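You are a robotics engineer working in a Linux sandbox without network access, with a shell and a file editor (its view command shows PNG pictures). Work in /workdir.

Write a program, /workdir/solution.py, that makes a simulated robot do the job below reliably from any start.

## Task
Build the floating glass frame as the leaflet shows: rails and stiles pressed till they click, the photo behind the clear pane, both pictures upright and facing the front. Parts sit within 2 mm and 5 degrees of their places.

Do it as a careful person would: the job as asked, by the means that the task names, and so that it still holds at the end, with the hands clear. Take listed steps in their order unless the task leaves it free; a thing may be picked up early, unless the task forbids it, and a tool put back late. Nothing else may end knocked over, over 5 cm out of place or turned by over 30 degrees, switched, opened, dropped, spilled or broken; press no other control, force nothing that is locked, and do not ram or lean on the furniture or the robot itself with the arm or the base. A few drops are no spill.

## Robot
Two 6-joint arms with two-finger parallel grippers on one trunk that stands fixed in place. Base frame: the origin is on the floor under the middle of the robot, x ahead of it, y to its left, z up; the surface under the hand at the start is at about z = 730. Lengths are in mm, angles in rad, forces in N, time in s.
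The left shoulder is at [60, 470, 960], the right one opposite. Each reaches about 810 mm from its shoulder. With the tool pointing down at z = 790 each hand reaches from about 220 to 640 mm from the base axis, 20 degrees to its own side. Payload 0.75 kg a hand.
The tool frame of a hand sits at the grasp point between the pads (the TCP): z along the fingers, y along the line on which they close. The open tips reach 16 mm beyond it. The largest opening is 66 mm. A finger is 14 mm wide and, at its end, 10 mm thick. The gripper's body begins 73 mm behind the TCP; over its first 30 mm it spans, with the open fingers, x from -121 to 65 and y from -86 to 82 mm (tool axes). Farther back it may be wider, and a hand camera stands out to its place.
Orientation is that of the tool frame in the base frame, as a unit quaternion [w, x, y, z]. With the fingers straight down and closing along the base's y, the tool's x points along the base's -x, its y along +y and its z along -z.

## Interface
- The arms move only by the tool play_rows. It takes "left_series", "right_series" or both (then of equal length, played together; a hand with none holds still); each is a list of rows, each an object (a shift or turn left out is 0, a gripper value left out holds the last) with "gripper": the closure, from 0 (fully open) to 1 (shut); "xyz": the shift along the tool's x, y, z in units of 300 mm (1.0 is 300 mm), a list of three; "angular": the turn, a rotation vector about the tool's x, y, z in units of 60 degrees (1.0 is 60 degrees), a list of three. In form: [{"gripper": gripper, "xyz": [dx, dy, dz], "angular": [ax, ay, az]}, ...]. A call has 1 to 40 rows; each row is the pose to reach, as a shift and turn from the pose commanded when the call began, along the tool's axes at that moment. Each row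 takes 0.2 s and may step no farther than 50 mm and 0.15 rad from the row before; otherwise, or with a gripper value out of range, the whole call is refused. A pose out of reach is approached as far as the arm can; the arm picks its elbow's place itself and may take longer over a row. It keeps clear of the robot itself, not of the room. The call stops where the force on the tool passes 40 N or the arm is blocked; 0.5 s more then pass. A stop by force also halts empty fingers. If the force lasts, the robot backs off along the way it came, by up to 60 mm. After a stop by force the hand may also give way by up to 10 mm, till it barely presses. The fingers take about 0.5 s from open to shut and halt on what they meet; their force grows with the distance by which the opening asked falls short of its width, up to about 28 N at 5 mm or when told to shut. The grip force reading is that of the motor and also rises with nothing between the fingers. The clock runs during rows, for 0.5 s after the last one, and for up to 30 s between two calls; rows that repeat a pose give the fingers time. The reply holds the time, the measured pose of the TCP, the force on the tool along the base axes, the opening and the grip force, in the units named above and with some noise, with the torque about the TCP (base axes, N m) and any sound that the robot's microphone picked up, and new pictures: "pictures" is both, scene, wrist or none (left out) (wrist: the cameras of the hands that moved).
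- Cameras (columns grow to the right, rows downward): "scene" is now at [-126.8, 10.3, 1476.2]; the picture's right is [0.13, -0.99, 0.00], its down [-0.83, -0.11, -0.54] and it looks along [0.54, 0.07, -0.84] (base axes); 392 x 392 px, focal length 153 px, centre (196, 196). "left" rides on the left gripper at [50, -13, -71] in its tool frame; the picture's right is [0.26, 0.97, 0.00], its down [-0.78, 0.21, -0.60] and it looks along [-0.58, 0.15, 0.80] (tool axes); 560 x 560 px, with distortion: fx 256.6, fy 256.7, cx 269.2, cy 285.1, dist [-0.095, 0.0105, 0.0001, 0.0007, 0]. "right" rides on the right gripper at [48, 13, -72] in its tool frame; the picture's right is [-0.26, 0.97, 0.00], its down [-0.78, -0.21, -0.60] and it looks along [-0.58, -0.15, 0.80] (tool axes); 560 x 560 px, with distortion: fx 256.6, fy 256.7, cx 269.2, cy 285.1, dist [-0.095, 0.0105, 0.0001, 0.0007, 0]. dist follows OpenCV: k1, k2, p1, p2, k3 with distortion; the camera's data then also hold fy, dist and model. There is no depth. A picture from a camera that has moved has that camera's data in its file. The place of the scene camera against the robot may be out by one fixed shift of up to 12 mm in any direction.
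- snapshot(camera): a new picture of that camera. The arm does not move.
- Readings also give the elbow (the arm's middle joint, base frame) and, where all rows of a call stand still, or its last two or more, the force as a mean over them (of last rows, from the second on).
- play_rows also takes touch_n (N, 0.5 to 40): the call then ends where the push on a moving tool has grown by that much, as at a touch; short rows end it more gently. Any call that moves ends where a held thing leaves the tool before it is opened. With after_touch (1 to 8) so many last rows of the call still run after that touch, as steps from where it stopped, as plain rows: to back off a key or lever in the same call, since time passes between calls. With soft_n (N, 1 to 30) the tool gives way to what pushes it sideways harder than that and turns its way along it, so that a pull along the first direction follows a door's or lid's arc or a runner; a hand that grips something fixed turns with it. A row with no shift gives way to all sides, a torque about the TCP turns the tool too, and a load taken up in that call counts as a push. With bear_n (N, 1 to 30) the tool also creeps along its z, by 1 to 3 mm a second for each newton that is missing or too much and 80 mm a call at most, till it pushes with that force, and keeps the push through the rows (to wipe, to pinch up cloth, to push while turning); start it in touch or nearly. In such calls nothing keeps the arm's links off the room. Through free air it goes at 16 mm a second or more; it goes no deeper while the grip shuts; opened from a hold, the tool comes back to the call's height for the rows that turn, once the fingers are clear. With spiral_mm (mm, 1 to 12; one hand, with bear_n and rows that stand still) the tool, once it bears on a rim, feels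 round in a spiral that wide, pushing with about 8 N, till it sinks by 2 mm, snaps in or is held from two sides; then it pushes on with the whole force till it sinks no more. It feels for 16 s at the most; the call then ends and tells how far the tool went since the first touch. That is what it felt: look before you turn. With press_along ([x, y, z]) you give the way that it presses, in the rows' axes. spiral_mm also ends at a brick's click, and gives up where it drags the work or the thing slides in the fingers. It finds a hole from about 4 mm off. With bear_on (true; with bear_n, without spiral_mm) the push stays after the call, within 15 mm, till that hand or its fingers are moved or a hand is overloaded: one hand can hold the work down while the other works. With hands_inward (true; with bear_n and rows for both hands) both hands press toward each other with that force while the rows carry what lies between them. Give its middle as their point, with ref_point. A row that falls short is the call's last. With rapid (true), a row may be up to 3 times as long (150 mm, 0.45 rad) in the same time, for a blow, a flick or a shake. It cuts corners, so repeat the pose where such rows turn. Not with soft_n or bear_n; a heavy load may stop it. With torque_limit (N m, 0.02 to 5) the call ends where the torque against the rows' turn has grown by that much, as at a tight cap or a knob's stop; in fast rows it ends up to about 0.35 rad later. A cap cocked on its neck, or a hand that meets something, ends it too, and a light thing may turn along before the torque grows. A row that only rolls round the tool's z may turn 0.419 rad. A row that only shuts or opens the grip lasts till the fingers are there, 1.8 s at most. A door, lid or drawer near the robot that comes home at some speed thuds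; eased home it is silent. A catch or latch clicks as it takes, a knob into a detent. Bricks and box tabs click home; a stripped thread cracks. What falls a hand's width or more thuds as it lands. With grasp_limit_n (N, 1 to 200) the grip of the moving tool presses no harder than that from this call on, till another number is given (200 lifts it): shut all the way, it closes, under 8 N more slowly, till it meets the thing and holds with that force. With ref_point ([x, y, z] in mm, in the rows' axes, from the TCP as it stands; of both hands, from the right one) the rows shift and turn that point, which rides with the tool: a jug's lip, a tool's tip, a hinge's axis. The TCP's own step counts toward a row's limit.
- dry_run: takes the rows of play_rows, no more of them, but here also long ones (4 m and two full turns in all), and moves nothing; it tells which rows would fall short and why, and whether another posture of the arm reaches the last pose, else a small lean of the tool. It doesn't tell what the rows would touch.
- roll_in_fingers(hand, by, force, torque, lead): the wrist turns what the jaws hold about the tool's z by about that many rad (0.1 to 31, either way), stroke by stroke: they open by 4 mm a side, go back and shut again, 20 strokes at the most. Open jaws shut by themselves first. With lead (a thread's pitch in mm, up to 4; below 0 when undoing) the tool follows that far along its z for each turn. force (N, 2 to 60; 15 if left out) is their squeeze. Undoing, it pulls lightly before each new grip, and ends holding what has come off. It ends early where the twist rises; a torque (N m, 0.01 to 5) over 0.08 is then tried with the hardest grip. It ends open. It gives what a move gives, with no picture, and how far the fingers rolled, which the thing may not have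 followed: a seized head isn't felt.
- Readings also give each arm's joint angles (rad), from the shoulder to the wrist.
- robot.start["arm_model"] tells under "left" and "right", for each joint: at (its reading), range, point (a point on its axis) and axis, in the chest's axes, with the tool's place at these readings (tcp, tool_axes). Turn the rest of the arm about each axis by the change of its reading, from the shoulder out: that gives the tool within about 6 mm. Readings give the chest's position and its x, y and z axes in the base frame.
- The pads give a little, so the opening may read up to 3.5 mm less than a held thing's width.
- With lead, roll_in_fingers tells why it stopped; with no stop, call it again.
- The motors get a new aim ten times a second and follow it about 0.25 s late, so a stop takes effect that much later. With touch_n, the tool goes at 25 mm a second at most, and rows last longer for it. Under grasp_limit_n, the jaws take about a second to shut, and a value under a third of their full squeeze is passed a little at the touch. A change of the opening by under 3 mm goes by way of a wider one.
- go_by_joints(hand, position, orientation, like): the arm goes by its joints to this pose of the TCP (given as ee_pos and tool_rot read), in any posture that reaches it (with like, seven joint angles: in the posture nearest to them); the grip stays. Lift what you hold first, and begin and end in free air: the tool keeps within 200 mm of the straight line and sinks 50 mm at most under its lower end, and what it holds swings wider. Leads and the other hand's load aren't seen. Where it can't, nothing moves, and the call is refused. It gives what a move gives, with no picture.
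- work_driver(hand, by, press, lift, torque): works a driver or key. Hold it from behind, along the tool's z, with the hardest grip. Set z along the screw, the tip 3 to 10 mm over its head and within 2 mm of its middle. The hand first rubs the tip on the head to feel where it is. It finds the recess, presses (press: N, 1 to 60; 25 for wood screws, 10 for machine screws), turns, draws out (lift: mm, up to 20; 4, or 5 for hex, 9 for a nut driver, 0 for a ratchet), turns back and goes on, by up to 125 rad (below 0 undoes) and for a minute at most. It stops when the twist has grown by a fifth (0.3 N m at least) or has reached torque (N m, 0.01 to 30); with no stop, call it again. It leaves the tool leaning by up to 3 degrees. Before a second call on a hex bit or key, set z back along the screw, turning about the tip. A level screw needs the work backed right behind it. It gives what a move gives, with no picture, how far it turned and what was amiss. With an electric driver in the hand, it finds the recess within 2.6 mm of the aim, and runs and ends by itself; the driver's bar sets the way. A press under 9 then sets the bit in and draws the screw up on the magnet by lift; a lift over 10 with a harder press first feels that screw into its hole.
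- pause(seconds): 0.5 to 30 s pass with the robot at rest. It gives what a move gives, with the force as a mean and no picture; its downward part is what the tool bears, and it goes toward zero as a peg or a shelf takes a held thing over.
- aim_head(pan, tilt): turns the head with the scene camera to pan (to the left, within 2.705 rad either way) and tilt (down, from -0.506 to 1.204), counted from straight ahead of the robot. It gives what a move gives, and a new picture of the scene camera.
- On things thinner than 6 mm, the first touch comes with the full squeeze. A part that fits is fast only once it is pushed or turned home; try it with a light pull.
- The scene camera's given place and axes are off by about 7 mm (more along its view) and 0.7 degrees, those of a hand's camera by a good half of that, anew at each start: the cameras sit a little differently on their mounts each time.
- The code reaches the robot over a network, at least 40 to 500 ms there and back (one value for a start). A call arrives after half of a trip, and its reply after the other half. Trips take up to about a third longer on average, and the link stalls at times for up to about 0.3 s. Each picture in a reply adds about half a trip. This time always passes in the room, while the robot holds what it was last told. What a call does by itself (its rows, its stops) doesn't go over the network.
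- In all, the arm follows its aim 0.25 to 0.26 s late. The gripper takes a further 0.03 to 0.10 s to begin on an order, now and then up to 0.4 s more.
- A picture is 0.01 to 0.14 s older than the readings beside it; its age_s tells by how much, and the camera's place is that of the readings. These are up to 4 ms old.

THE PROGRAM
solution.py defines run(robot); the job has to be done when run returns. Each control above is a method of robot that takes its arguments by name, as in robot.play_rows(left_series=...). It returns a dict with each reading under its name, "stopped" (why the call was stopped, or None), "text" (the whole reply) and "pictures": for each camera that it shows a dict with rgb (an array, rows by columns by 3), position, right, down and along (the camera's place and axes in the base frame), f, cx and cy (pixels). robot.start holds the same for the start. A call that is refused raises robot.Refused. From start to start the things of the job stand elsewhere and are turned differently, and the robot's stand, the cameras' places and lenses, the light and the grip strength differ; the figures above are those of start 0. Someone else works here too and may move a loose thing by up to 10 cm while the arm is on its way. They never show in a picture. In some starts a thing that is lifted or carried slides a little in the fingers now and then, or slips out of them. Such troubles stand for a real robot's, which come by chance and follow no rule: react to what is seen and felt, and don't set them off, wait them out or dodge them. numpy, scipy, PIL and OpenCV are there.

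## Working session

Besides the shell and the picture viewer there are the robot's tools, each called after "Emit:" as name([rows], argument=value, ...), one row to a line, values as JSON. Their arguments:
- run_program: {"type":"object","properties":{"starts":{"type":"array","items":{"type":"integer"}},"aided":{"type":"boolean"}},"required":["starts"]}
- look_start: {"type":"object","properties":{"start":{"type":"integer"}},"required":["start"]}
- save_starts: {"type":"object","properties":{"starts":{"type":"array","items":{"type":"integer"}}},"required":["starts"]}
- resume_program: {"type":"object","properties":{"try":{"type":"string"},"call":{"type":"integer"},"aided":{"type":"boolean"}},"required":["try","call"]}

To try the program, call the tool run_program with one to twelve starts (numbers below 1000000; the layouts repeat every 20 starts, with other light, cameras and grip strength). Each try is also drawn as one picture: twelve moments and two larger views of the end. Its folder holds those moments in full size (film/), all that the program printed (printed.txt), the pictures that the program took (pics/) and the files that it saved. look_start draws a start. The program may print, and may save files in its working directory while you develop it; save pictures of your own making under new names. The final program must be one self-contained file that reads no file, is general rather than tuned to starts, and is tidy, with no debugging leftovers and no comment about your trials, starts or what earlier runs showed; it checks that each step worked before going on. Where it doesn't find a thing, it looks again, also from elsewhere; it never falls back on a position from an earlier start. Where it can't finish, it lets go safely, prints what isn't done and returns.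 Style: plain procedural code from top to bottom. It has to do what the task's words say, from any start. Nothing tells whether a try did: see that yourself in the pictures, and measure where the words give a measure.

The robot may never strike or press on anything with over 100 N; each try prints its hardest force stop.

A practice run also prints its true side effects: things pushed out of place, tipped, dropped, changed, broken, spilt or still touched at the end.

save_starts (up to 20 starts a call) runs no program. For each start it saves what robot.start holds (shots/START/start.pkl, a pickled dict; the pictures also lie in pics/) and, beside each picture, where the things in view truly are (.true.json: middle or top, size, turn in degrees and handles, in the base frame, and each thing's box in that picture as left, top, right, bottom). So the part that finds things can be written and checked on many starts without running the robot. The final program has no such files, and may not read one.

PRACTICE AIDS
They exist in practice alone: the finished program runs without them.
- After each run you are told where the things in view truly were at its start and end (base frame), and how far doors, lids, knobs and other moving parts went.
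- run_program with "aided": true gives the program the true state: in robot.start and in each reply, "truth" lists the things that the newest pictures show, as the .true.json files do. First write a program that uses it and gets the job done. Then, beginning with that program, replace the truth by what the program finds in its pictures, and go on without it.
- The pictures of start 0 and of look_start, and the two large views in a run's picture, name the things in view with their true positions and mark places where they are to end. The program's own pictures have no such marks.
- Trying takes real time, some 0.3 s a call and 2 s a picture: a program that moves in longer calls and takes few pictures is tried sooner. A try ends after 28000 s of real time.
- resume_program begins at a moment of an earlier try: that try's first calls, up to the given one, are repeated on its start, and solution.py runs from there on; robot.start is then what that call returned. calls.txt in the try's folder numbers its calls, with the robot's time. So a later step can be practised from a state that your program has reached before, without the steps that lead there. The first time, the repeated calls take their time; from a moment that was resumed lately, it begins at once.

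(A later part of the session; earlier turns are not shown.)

Emit:
run_program(starts=[136,148,154,160,161,163,164,166,170,171,175,179])

```text
start 136: the program ran to its end; ended at 1054 s after 414 calls; force stops 0; side effects: none; picture: runs/036_start136/film.png
truly, at the start (base frame, mm): sunset photo pane middle [493.0, 340.0, 816.0], turned -90.0 degrees; clear cover pane middle [568.0, 400.0, 816.0], turned -90.0 degrees; backdrop picture middle [588.0, -155.0, 850.0], turned -90.0 degrees; mortised bottom rail middle [385.0, 340.0, 751.0], turned -86.0 degrees; grooved stile middle [418.0, -82.0, 753.0], turned -88.0 degrees; grooved stile middle [410.0, -136.0, 753.0], turned -93.0 degrees; nailed top rail middle [411.0, -236.0, 747.0], turned 46.0 degrees; floating frame parts board middle [475.0, 100.0, 745.0], turned -90.0 degrees; weighted plinth middle [525.0, 100.0, 749.0], turned -90.0 degrees; round foot middle [570.0, -395.0, 739.0], turned -90.0 degrees; tapered stem middle [660.0, -395.0, 741.0], turned -90.0 degrees
truly, at the end (base frame, mm): sunset photo pane middle [495.0, 104.0, 844.0], turned -90.0 degrees; clear cover pane middle [492.0, 104.0, 844.0], turned 90.0 degrees; backdrop picture middle [555.0, 104.0, 852.0], turned -90.0 degrees; mortised bottom rail middle [493.0, 103.0, 764.0], turned -90.0 degrees; grooved stile middle [493.0, 160.0, 844.0], turned 89.0 degrees; grooved stile middle [493.0, 46.0, 844.0], turned 90.0 degrees; nailed top rail middle [493.0, 103.0, 922.0], turned 90.0 degrees; round foot middle [570.0, -395.0, 739.0], turned -90.0 degrees; finial collar middle [570.0, -475.0, 735.0], turned -90.0 degrees; ball bead middle [570.0, -565.0, 744.0], turned -90.0 degrees
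The bottom rail is in its place.
the first stile is not where it was; trying again
the first stile has slipped out of the fingers; trying again
The first stile is in its place.
The second stile is in its place.
The photo pane is in its place.
The clear pane is in its place.
The top rail is in its place.
The backdrop is in its place.

start 148: the program ran to its end; ended at 822 s after 350 calls; force stops 0; side effects: none; picture: runs/036_start148/film.png
truly, at the start (base frame, mm): sunset photo pane middle [443.0, 390.0, 816.0], turned -90.0 degrees; clear cover pane middle [518.0, 450.0, 816.0], turned -90.0 degrees; backdrop picture middle [538.0, -105.0, 850.0], turned -90.0 degrees; mortised bottom rail middle [317.0, 408.0, 751.0], turned 146.0 degrees; grooved stile middle [368.0, -32.0, 753.0], turned -88.0 degrees; grooved stile middle [360.0, -86.0, 753.0], turned -93.0 degrees; nailed top rail middle [365.0, -170.0, 747.0], turned -2.0 degrees; floating frame parts board middle [425.0, 150.0, 745.0], turned -90.0 degrees; weighted plinth middle [475.0, 150.0, 749.0], turned -90.0 degrees; round foot middle [520.0, -345.0, 739.0], turned -90.0 degrees
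truly, at the end (base frame, mm): sunset photo pane middle [446.0, 152.0, 844.0], turned -91.0 degrees; clear cover pane middle [443.0, 153.0, 844.0], turned -91.0 degrees; backdrop picture middle [506.0, 151.0, 852.0], turned -91.0 degrees; mortised bottom rail middle [444.0, 152.0, 764.0], turned 89.0 degrees; grooved stile middle [444.0, 95.0, 844.0], turned 89.0 degrees; grooved stile middle [445.0, 209.0, 844.0], turned 90.0 degrees; nailed top rail middle [444.0, 152.0, 922.0], turned 89.0 degrees; finial collar middle [520.0, -425.0, 735.0], turned -90.0 degrees; ball bead middle [520.0, -515.0, 744.0], turned -90.0 degrees; round foot middle [520.0, -345.0, 739.0], turned -90.0 degrees; spacer ring middle [520.0, -595.0, 734.0], turned -90.0 degrees
the bottom rail has slipped out of the fingers; trying again
The bottom rail is in its place.
The first stile is in its place.
The second stile is in its place.
The photo pane is in its place.
The clear pane is in its place.
The top rail is in its place.
The backdrop is in its place.

start 154: the program ran to its end; ended at 974 s after 358 calls; force stops 0; side effects: none; picture: runs/036_start154/film.png
truly, at the start (base frame, mm): sunset photo pane middle [443.0, 190.0, 816.0], turned -90.0 degrees; clear cover pane middle [518.0, 250.0, 816.0], turned -90.0 degrees; backdrop picture middle [538.0, -305.0, 850.0], turned -90.0 degrees; mortised bottom rail middle [375.0, 187.0, 751.0], turned -107.0 degrees; grooved stile middle [368.0, -232.0, 753.0], turned -88.0 degrees; grooved stile middle [360.0, -286.0, 753.0], turned -93.0 degrees; nailed top rail middle [423.0, -371.0, 747.0], turned -157.0 degrees; floating frame parts board middle [425.0, -50.0, 745.0], turned -90.0 degrees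; weighted plinth middle [475.0, -50.0, 749.0], turned -90.0 degrees; round foot middle [520.0, -545.0, 739.0], turned -90.0 degrees
truly, at the end (base frame, mm): sunset photo pane middle [445.0, -52.0, 844.0], turned -89.0 degrees; clear cover pane middle [441.0, -53.0, 844.0], turned -89.0 degrees; backdrop picture middle [505.0, -51.0, 852.0], turned -89.0 degrees; mortised bottom rail middle [443.0, -52.0, 764.0], turned -89.0 degrees; grooved stile middle [444.0, -109.0, 844.0], turned 92.0 degrees; grooved stile middle [442.0, 5.0, 844.0], turned 92.0 degrees; nailed top rail middle [443.0, -52.0, 922.0], turned 91.0 degrees; round foot middle [520.0, -545.0, 739.0], turned -90.0 degrees
The bottom rail is in its place.
The first stile is in its place.
The second stile is in its place.
The photo pane is in its place.
The clear pane is in its place.
The top rail is in its place.
The backdrop is in its place.

start 160: the program ran to its end; ended at 913 s after 371 calls; force stops 0; side effects: none; picture: runs/036_start160/film.png
truly, at the start (base frame, mm): sunset photo pane middle [443.0, 290.0, 816.0], turned -90.0 degrees; clear cover pane middle [518.0, 350.0, 816.0], turned -90.0 degrees; backdrop picture middle [538.0, -205.0, 850.0], turned -90.0 degrees; mortised bottom rail middle [395.0, 299.0, 751.0], turned -98.0 degrees; grooved stile middle [368.0, -132.0, 753.0], turned -88.0 degrees; grooved stile middle [360.0, -186.0, 753.0], turned -93.0 degrees; nailed top rail middle [412.0, -285.0, 747.0], turned -137.0 degrees; floating frame parts board middle [425.0, 50.0, 745.0], turned -90.0 degrees; weighted plinth middle [475.0, 50.0, 749.0], turned -90.0 degrees; floating glass frame leaflet middle [756.0, 41.0, 863.0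], turned -86.0 degrees
truly, at the end (base frame, mm): sunset photo pane middle [447.0, 51.0, 844.0], turned -90.0 degrees; clear cover pane middle [444.0, 51.0, 844.0], turned 90.0 degrees; backdrop picture middle [508.0, 50.0, 852.0], turned -90.0 degrees; mortised bottom rail middle [446.0, 51.0, 764.0], turned 90.0 degrees; grooved stile middle [446.0, -6.0, 844.0], turned 91.0 degrees; grooved stile middle [447.0, 108.0, 844.0], turned 89.0 degrees; nailed top rail middle [446.0, 51.0, 922.0], turned 89.0 degrees; round foot middle [520.0, -445.0, 739.0], turned -90.0 degrees; finial collar middle [520.0, -525.0, 735.0], turned -90.0 degrees; ball bead middle [520.0, -615.0, 744.0], turned -90.0 degrees
The bottom rail is in its place.
The first stile is in its place.
The second stile is in its place.
The photo pane is in its place.
The clear pane is in its place.
The top rail is in its place.
The backdrop is in its place.

start 161: the program ran to its end; ended at 920 s after 363 calls; force stops 0; side effects: none; picture: runs/036_start161/film.png
truly, at the start (base frame, mm): sunset photo pane middle [493.0, 240.0, 816.0], turned -90.0 degrees; clear cover pane middle [568.0, 300.0, 816.0], turned -90.0 degrees; backdrop picture middle [588.0, -255.0, 850.0], turned -90.0 degrees; mortised bottom rail middle [434.0, 259.0, 751.0], turned 66.0 degrees; grooved stile middle [418.0, -182.0, 753.0], turned -88.0 degrees; grooved stile middle [410.0, -236.0, 753.0], turned -93.0 degrees; nailed top rail middle [415.0, -320.0, 747.0], turned -2.0 degrees; floating frame parts board middle [475.0, 0.0, 745.0], turned -90.0 degrees; weighted plinth middle [525.0, 0.0, 749.0], turned -90.0 degrees; round foot middle [570.0, -495.0, 739.0], turned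 -90.0 degrees; tapered stem middle [660.0, -495.0, 741.0], turned -90.0 degrees; floating glass frame leaflet middle [775.0, -45.0, 863.0], turned -88.0 degrees
truly, at the end (base frame, mm): sunset photo pane middle [497.0, -1.0, 844.0], turned -90.0 degrees; clear cover pane middle [494.0, -1.0, 844.0], turned -91.0 degrees; backdrop picture middle [558.0, -2.0, 852.0], turned -90.0 degrees; mortised bottom rail middle [496.0, -1.0, 764.0], turned -90.0 degrees; grooved stile middle [496.0, 56.0, 844.0], turned 89.0 degrees; grooved stile middle [495.0, -58.0, 844.0], turned 90.0 degrees; nailed top rail middle [496.0, -1.0, 922.0], turned 90.0 degrees; round foot middle [570.0, -495.0, 739.0], turned -90.0 degrees
The bottom rail is in its place.
The first stile is in its place.
The second stile is in its place.
The photo pane is in its place.
The clear pane is in its place.
The top rail is in its place.
The backdrop is in its place.

start 163: the program ran to its end; ended at 892 s after 358 calls; force stops 0; side effects: none; picture: runs/036_start163/film.png
truly, at the start (base frame, mm): sunset photo pane middle [443.0, 290.0, 816.0], turned -90.0 degrees; clear cover pane middle [518.0, 350.0, 816.0], turned -90.0 degrees; backdrop picture middle [538.0, -205.0, 850.0], turned -90.0 degrees; mortised bottom rail middle [335.0, 301.0, 751.0], turned 73.0 degrees; grooved stile middle [368.0, -132.0, 753.0], turned -88.0 degrees; grooved stile middle [360.0, -186.0, 753.0], turned -93.0 degrees; nailed top rail middle [346.0, -259.0, 747.0], turned -177.0 degrees; floating frame parts board middle [425.0, 50.0, 745.0], turned -90.0 degrees; weighted plinth middle [475.0, 50.0, 749.0], turned -90.0 degrees; round foot middle [520.0, -445.0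, 739.0], turned -90.0 degrees; tapered stem middle [610.0, -445.0, 741.0], turned -90.0 degrees; finial collar middle [520.0, -525.0, 735.0], turned -90.0 degrees; candle cup middle [610.0, -525.0, 747.0], turned -90.0 degrees; spool spindle middle [700.0, -445.0, 745.0], turned -90.0 degrees; ball bead middle [520.0, -615.0, 744.0], turned -90.0 degrees
truly, at the end (base frame, mm): sunset photo pane middle [444.0, 52.0, 844.0], turned -90.0 degrees; clear cover pane middle [441.0, 53.0, 844.0], turned 90.0 degrees; backdrop picture middle [505.0, 53.0, 852.0], turned -90.0 degrees; mortised bottom rail middle [443.0, 52.0, 764.0], turned -90.0 degrees; grooved stile middle [443.0, -5.0, 844.0], turned 90.0 degrees; grooved stile middle [443.0, 109.0, 844.0], turned 89.0 degrees; nailed top rail middle [443.0, 52.0, 922.0], turned 90.0 degrees; round foot middle [520.0, -445.0, 739.0], turned -90.0 degrees; finial collar middle [520.0, -525.0, 735.0], turned -90.0 degrees; ball bead middle [520.0, -615.0, 744.0], turned -90.0 degrees
The bottom rail is in its place.
The first stile is in its place.
The second stile is in its place.
The photo pane is in its place.
The clear pane is in its place.
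The top rail is in its place.
The backdrop is in its place.

start 164: the program ran to its end; ended at 902 s after 374 calls; force stops 0; side effects: none; picture: runs/036_start164/film.png
truly, at the start (base frame, mm): sunset photo pane middle [543.0, 290.0, 816.0], turned -90.0 degrees; clear cover pane middle [618.0, 350.0, 816.0], turned -90.0 degrees; backdrop picture middle [638.0, -205.0, 850.0], turned -90.0 degrees; mortised bottom rail middle [478.0, 288.0, 751.0], turned 103.0 degrees; grooved stile middle [468.0, -132.0, 753.0], turned -88.0 degrees; grooved stile middle [460.0, -186.0, 753.0], turned -93.0 degrees; nailed top rail middle [465.0, -270.0, 747.0], turned -2.0 degrees; floating frame parts board middle [525.0, 50.0, 745.0], turned -90.0 degrees; weighted plinth middle [575.0, 50.0, 749.0], turned -90.0 degrees
truly, at the end (base frame, mm): sunset photo pane middle [545.0, 52.0, 844.0], turned -90.0 degrees; clear cover pane middle [542.0, 53.0, 844.0], turned -90.0 degrees; backdrop picture middle [606.0, 53.0, 852.0], turned -90.0 degrees; mortised bottom rail middle [543.0, 52.0, 764.0], turned 90.0 degrees; grooved stile middle [543.0, -5.0, 844.0], turned 90.0 degrees; grooved stile middle [543.0, 109.0, 844.0], turned 89.0 degrees; nailed top rail middle [543.0, 52.0, 922.0], turned -90.0 degrees
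The bottom rail is in its place.
The first stile is in its place.
The second stile is in its place.
The photo pane is in its place.
The clear pane is in its place.
The top rail is in its place.
The backdrop is in its place.

start 166: the program ran to its end; ended at 1092 s after 437 calls; force stops 0; side effects: none; picture: runs/036_start166/film.png
truly, at the start (base frame, mm): sunset photo pane middle [493.0, 340.0, 816.0], turned -90.0 degrees; clear cover pane middle [568.0, 400.0, 816.0], turned -90.0 degrees; backdrop picture middle [588.0, -155.0, 850.0], turned -90.0 degrees; mortised bottom rail middle [407.0, 342.0, 751.0], turned 154.0 degrees; grooved stile middle [418.0, -82.0, 753.0], turned -88.0 degrees; grooved stile middle [410.0, -136.0, 753.0], turned -93.0 degrees; nailed top rail middle [415.0, -220.0, 747.0], turned -2.0 degrees; floating frame parts board middle [475.0, 100.0, 745.0], turned -90.0 degrees; weighted plinth middle [525.0, 100.0, 749.0], turned -90.0 degrees
truly, at the end (base frame, mm): sunset photo pane middle [496.0, 104.0, 844.0], turned -90.0 degrees; clear cover pane middle [493.0, 103.0, 844.0], turned 90.0 degrees; backdrop picture middle [557.0, 103.0, 852.0], turned -90.0 degrees; mortised bottom rail middle [495.0, 104.0, 764.0], turned 90.0 degrees; grooved stile middle [495.0, 161.0, 844.0], turned 89.0 degrees; grooved stile middle [494.0, 47.0, 844.0], turned 90.0 degrees; nailed top rail middle [495.0, 104.0, 922.0], turned 90.0 degrees; round foot middle [570.0, -395.0, 739.0], turned -90.0 degrees; finial collar middle [570.0, -475.0, 735.0], turned -90.0 degrees
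The bottom rail is in its place.
The first stile is in its place.
The second stile is in its place.
The photo pane is in its place.
The clear pane is in its place.
The top rail is in its place.
The backdrop is in its place.

start 170: the program ran to its end; ended at 950 s after 366 calls; force stops 0; side effects: none; picture: runs/036_start170/film.png
truly, at the start (base frame, mm): sunset photo pane middle [443.0, 240.0, 816.0], turned -90.0 degrees; clear cover pane middle [518.0, 300.0, 816.0], turned -90.0 degrees; backdrop picture middle [538.0, -255.0, 850.0], turned -90.0 degrees; mortised bottom rail middle [346.0, 254.0, 751.0], turned -5.0 degrees; grooved stile middle [368.0, -182.0, 753.0], turned -88.0 degrees; grooved stile middle [360.0, -236.0, 753.0], turned -93.0 degrees; nailed top rail middle [365.0, -320.0, 747.0], turned -2.0 degrees; floating frame parts board middle [425.0, 0.0, 745.0], turned -90.0 degrees; weighted plinth middle [475.0, 0.0, 749.0], turned -90.0 degrees
truly, at the end (base frame, mm): sunset photo pane middle [445.0, 4.0, 844.0], turned -90.0 degrees; clear cover pane middle [442.0, 4.0, 844.0], turned 90.0 degrees; backdrop picture middle [506.0, 4.0, 852.0], turned -90.0 degrees; mortised bottom rail middle [444.0, 5.0, 764.0], turned -90.0 degrees; grooved stile middle [444.0, 62.0, 844.0], turned 89.0 degrees; grooved stile middle [444.0, -52.0, 844.0], turned 90.0 degrees; nailed top rail middle [444.0, 5.0, 922.0], turned 90.0 degrees; round foot middle [520.0, -495.0, 739.0], turned -90.0 degrees; finial collar middle [520.0, -575.0, 735.0], turned -90.0 degrees
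The bottom rail is in its place.
The first stile is in its place.
The second stile is in its place.
The photo pane is in its place.
The clear pane is in its place.
The top rail is in its place.
The backdrop is in its place.

start 171: the program ran to its end; ended at 1013 s after 369 calls; force stops 0; side effects: none; picture: runs/036_start171/film.png
truly, at the start (base frame, mm): sunset photo pane middle [443.0, 340.0, 816.0], turned -90.0 degrees; clear cover pane middle [518.0, 400.0, 816.0], turned -90.0 degrees; backdrop picture middle [538.0, -155.0, 850.0], turned -90.0 degrees; mortised bottom rail middle [335.0, 340.0, 751.0], turned -86.0 degrees; grooved stile middle [368.0, -82.0, 753.0], turned -88.0 degrees; grooved stile middle [360.0, -136.0, 753.0], turned -93.0 degrees; nailed top rail middle [365.0, -220.0, 747.0], turned -2.0 degrees; floating frame parts board middle [425.0, 100.0, 745.0], turned -90.0 degrees; weighted plinth middle [475.0, 100.0, 749.0], turned -90.0 degrees
truly, at the end (base frame, mm): sunset photo pane middle [449.0, 100.0, 844.0], turned -90.0 degrees; clear cover pane middle [446.0, 99.0, 844.0], turned 90.0 degrees; backdrop picture middle [510.0, 99.0, 852.0], turned -90.0 degrees; mortised bottom rail middle [448.0, 99.0, 764.0], turned 90.0 degrees; grooved stile middle [448.0, 156.0, 844.0], turned 89.0 degrees; grooved stile middle [448.0, 42.0, 844.0], turned 91.0 degrees; nailed top rail middle [448.0, 99.0, 922.0], turned -90.0 degrees; round foot middle [520.0, -395.0, 739.0], turned -90.0 degrees; finial collar middle [520.0, -475.0, 735.0], turned -90.0 degrees; ball bead middle [520.0, -565.0, 744.0], turned -90.0 degrees
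The bottom rail is in its place.
The first stile is in its place.
The second stile is in its place.
The photo pane is in its place.
The clear pane is in its place.
The top rail is in its place.
The backdrop is in its place.

start 175: the program ran to its end; ended at 966 s after 371 calls; force stops 0; side effects: none; picture: runs/036_start175/film.png
truly, at the start (base frame, mm): sunset photo pane middle [443.0, 190.0, 816.0], turned -90.0 degrees; clear cover pane middle [518.0, 250.0, 816.0], turned -90.0 degrees; backdrop picture middle [538.0, -305.0, 850.0], turned -90.0 degrees; mortised bottom rail middle [354.0, 174.0, 751.0], turned 104.0 degrees; grooved stile middle [368.0, -232.0, 753.0], turned -88.0 degrees; grooved stile middle [360.0, -286.0, 753.0], turned -93.0 degrees; nailed top rail middle [365.0, -370.0, 747.0], turned -2.0 degrees; floating frame parts board middle [425.0, -50.0, 745.0], turned -90.0 degrees; weighted plinth middle [475.0, -50.0, 749.0], turned -90.0 degrees; round foot middle [520.0, -545.0, 739.0], turned -90.0 degrees; finial collar middle [520.0, -625.0, 735.0], turned -90.0 degrees; tapered stem middle [610.0, -545.0, 741.0], turned -90.0 degrees; candle cup middle [610.0, -625.0, 747.0], turned -90.0 degrees; ball bead middle [520.0, -715.0, 744.0], turned -90.0 degrees; spool spindle middle [700.0, -545.0, 745.0], turned -90.0 degrees; floating glass frame leaflet middle [760.0, -29.0, 863.0], turned -93.0 degrees
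truly, at the end (base frame, mm): sunset photo pane middle [444.0, -53.0, 844.0], turned -90.0 degrees; clear cover pane middle [441.0, -52.0, 844.0], turned -90.0 degrees; backdrop picture middle [504.0, -52.0, 852.0], turned -90.0 degrees; mortised bottom rail middle [442.0, -52.0, 764.0], turned 90.0 degrees; grooved stile middle [442.0, 5.0, 844.0], turned 90.0 degrees; grooved stile middle [442.0, -109.0, 844.0], turned 91.0 degrees; nailed top rail middle [442.0, -52.0, 922.0], turned -90.0 degrees; round foot middle [520.0, -545.0, 739.0], turned -90.0 degrees
the bottom rail is not where it was; trying again
The bottom rail is in its place.
The first stile is in its place.
The second stile is in its place.
The photo pane is in its place.
The clear pane is in its place.
the top rail has slipped out of the fingers; trying again
The top rail is in its place.
The backdrop is in its place.

start 179: the program ran to its end; ended at 916 s after 405 calls; force stops 0; side effects: none; picture: runs/036_start179/film.png
truly, at the start (base frame, mm): sunset photo pane middle [443.0, 290.0, 816.0], turned -90.0 degrees; clear cover pane middle [518.0, 350.0, 816.0], turned -90.0 degrees; backdrop picture middle [538.0, -205.0, 850.0], turned -90.0 degrees; mortised bottom rail middle [335.0, 290.0, 751.0], turned -86.0 degrees; grooved stile middle [368.0, -132.0, 753.0], turned -88.0 degrees; grooved stile middle [360.0, -186.0, 753.0], turned -93.0 degrees; nailed top rail middle [365.0, -270.0, 747.0], turned -2.0 degrees; floating frame parts board middle [425.0, 50.0, 745.0], turned -90.0 degrees; weighted plinth middle [475.0, 50.0, 749.0], turned -90.0 degrees
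truly, at the end (base frame, mm): sunset photo pane middle [447.0, 49.0, 844.0], turned -90.0 degrees; clear cover pane middle [444.0, 49.0, 844.0], turned 90.0 degrees; backdrop picture middle [507.0, 50.0, 852.0], turned -90.0 degrees; mortised bottom rail middle [445.0, 49.0, 764.0], turned -90.0 degrees; grooved stile middle [445.0, 106.0, 844.0], turned 90.0 degrees; grooved stile middle [445.0, -8.0, 844.0], turned 90.0 degrees; nailed top rail middle [445.0, 49.0, 922.0], turned 90.0 degrees; round foot middle [520.0, -445.0, 739.0], turned -90.0 degrees; finial collar middle [520.0, -525.0, 735.0], turned -90.0 degrees; ball bead middle [520.0, -615.0, 744.0], turned -90.0 degrees
The bottom rail is in its place.
The first stile is in its place.
The second stile is in its place.
The photo pane is in its place.
The clear pane is in its place.
The top rail is in its place.
The backdrop is in its place.
```

```bash
cd /workdir && ls && cp -r src src_v8 && wc -l src/*.py
```

```text
build.py
dev
lg
lq
lr
ph
pics
resume.txt
runs
shots
solution.py
src
src_v1
src_v2
src_v3
src_v4
src_v5
src_v6
src_v7
start0
tab.py
   78 src/1geo.py
  135 src/2shapes.py
  255 src/3vis.py
  380 src/4arm.py
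  360 src/5see.py
  317 src/6act.py
  311 src/7fit.py
   73 src/8main.py
 1909 total
```

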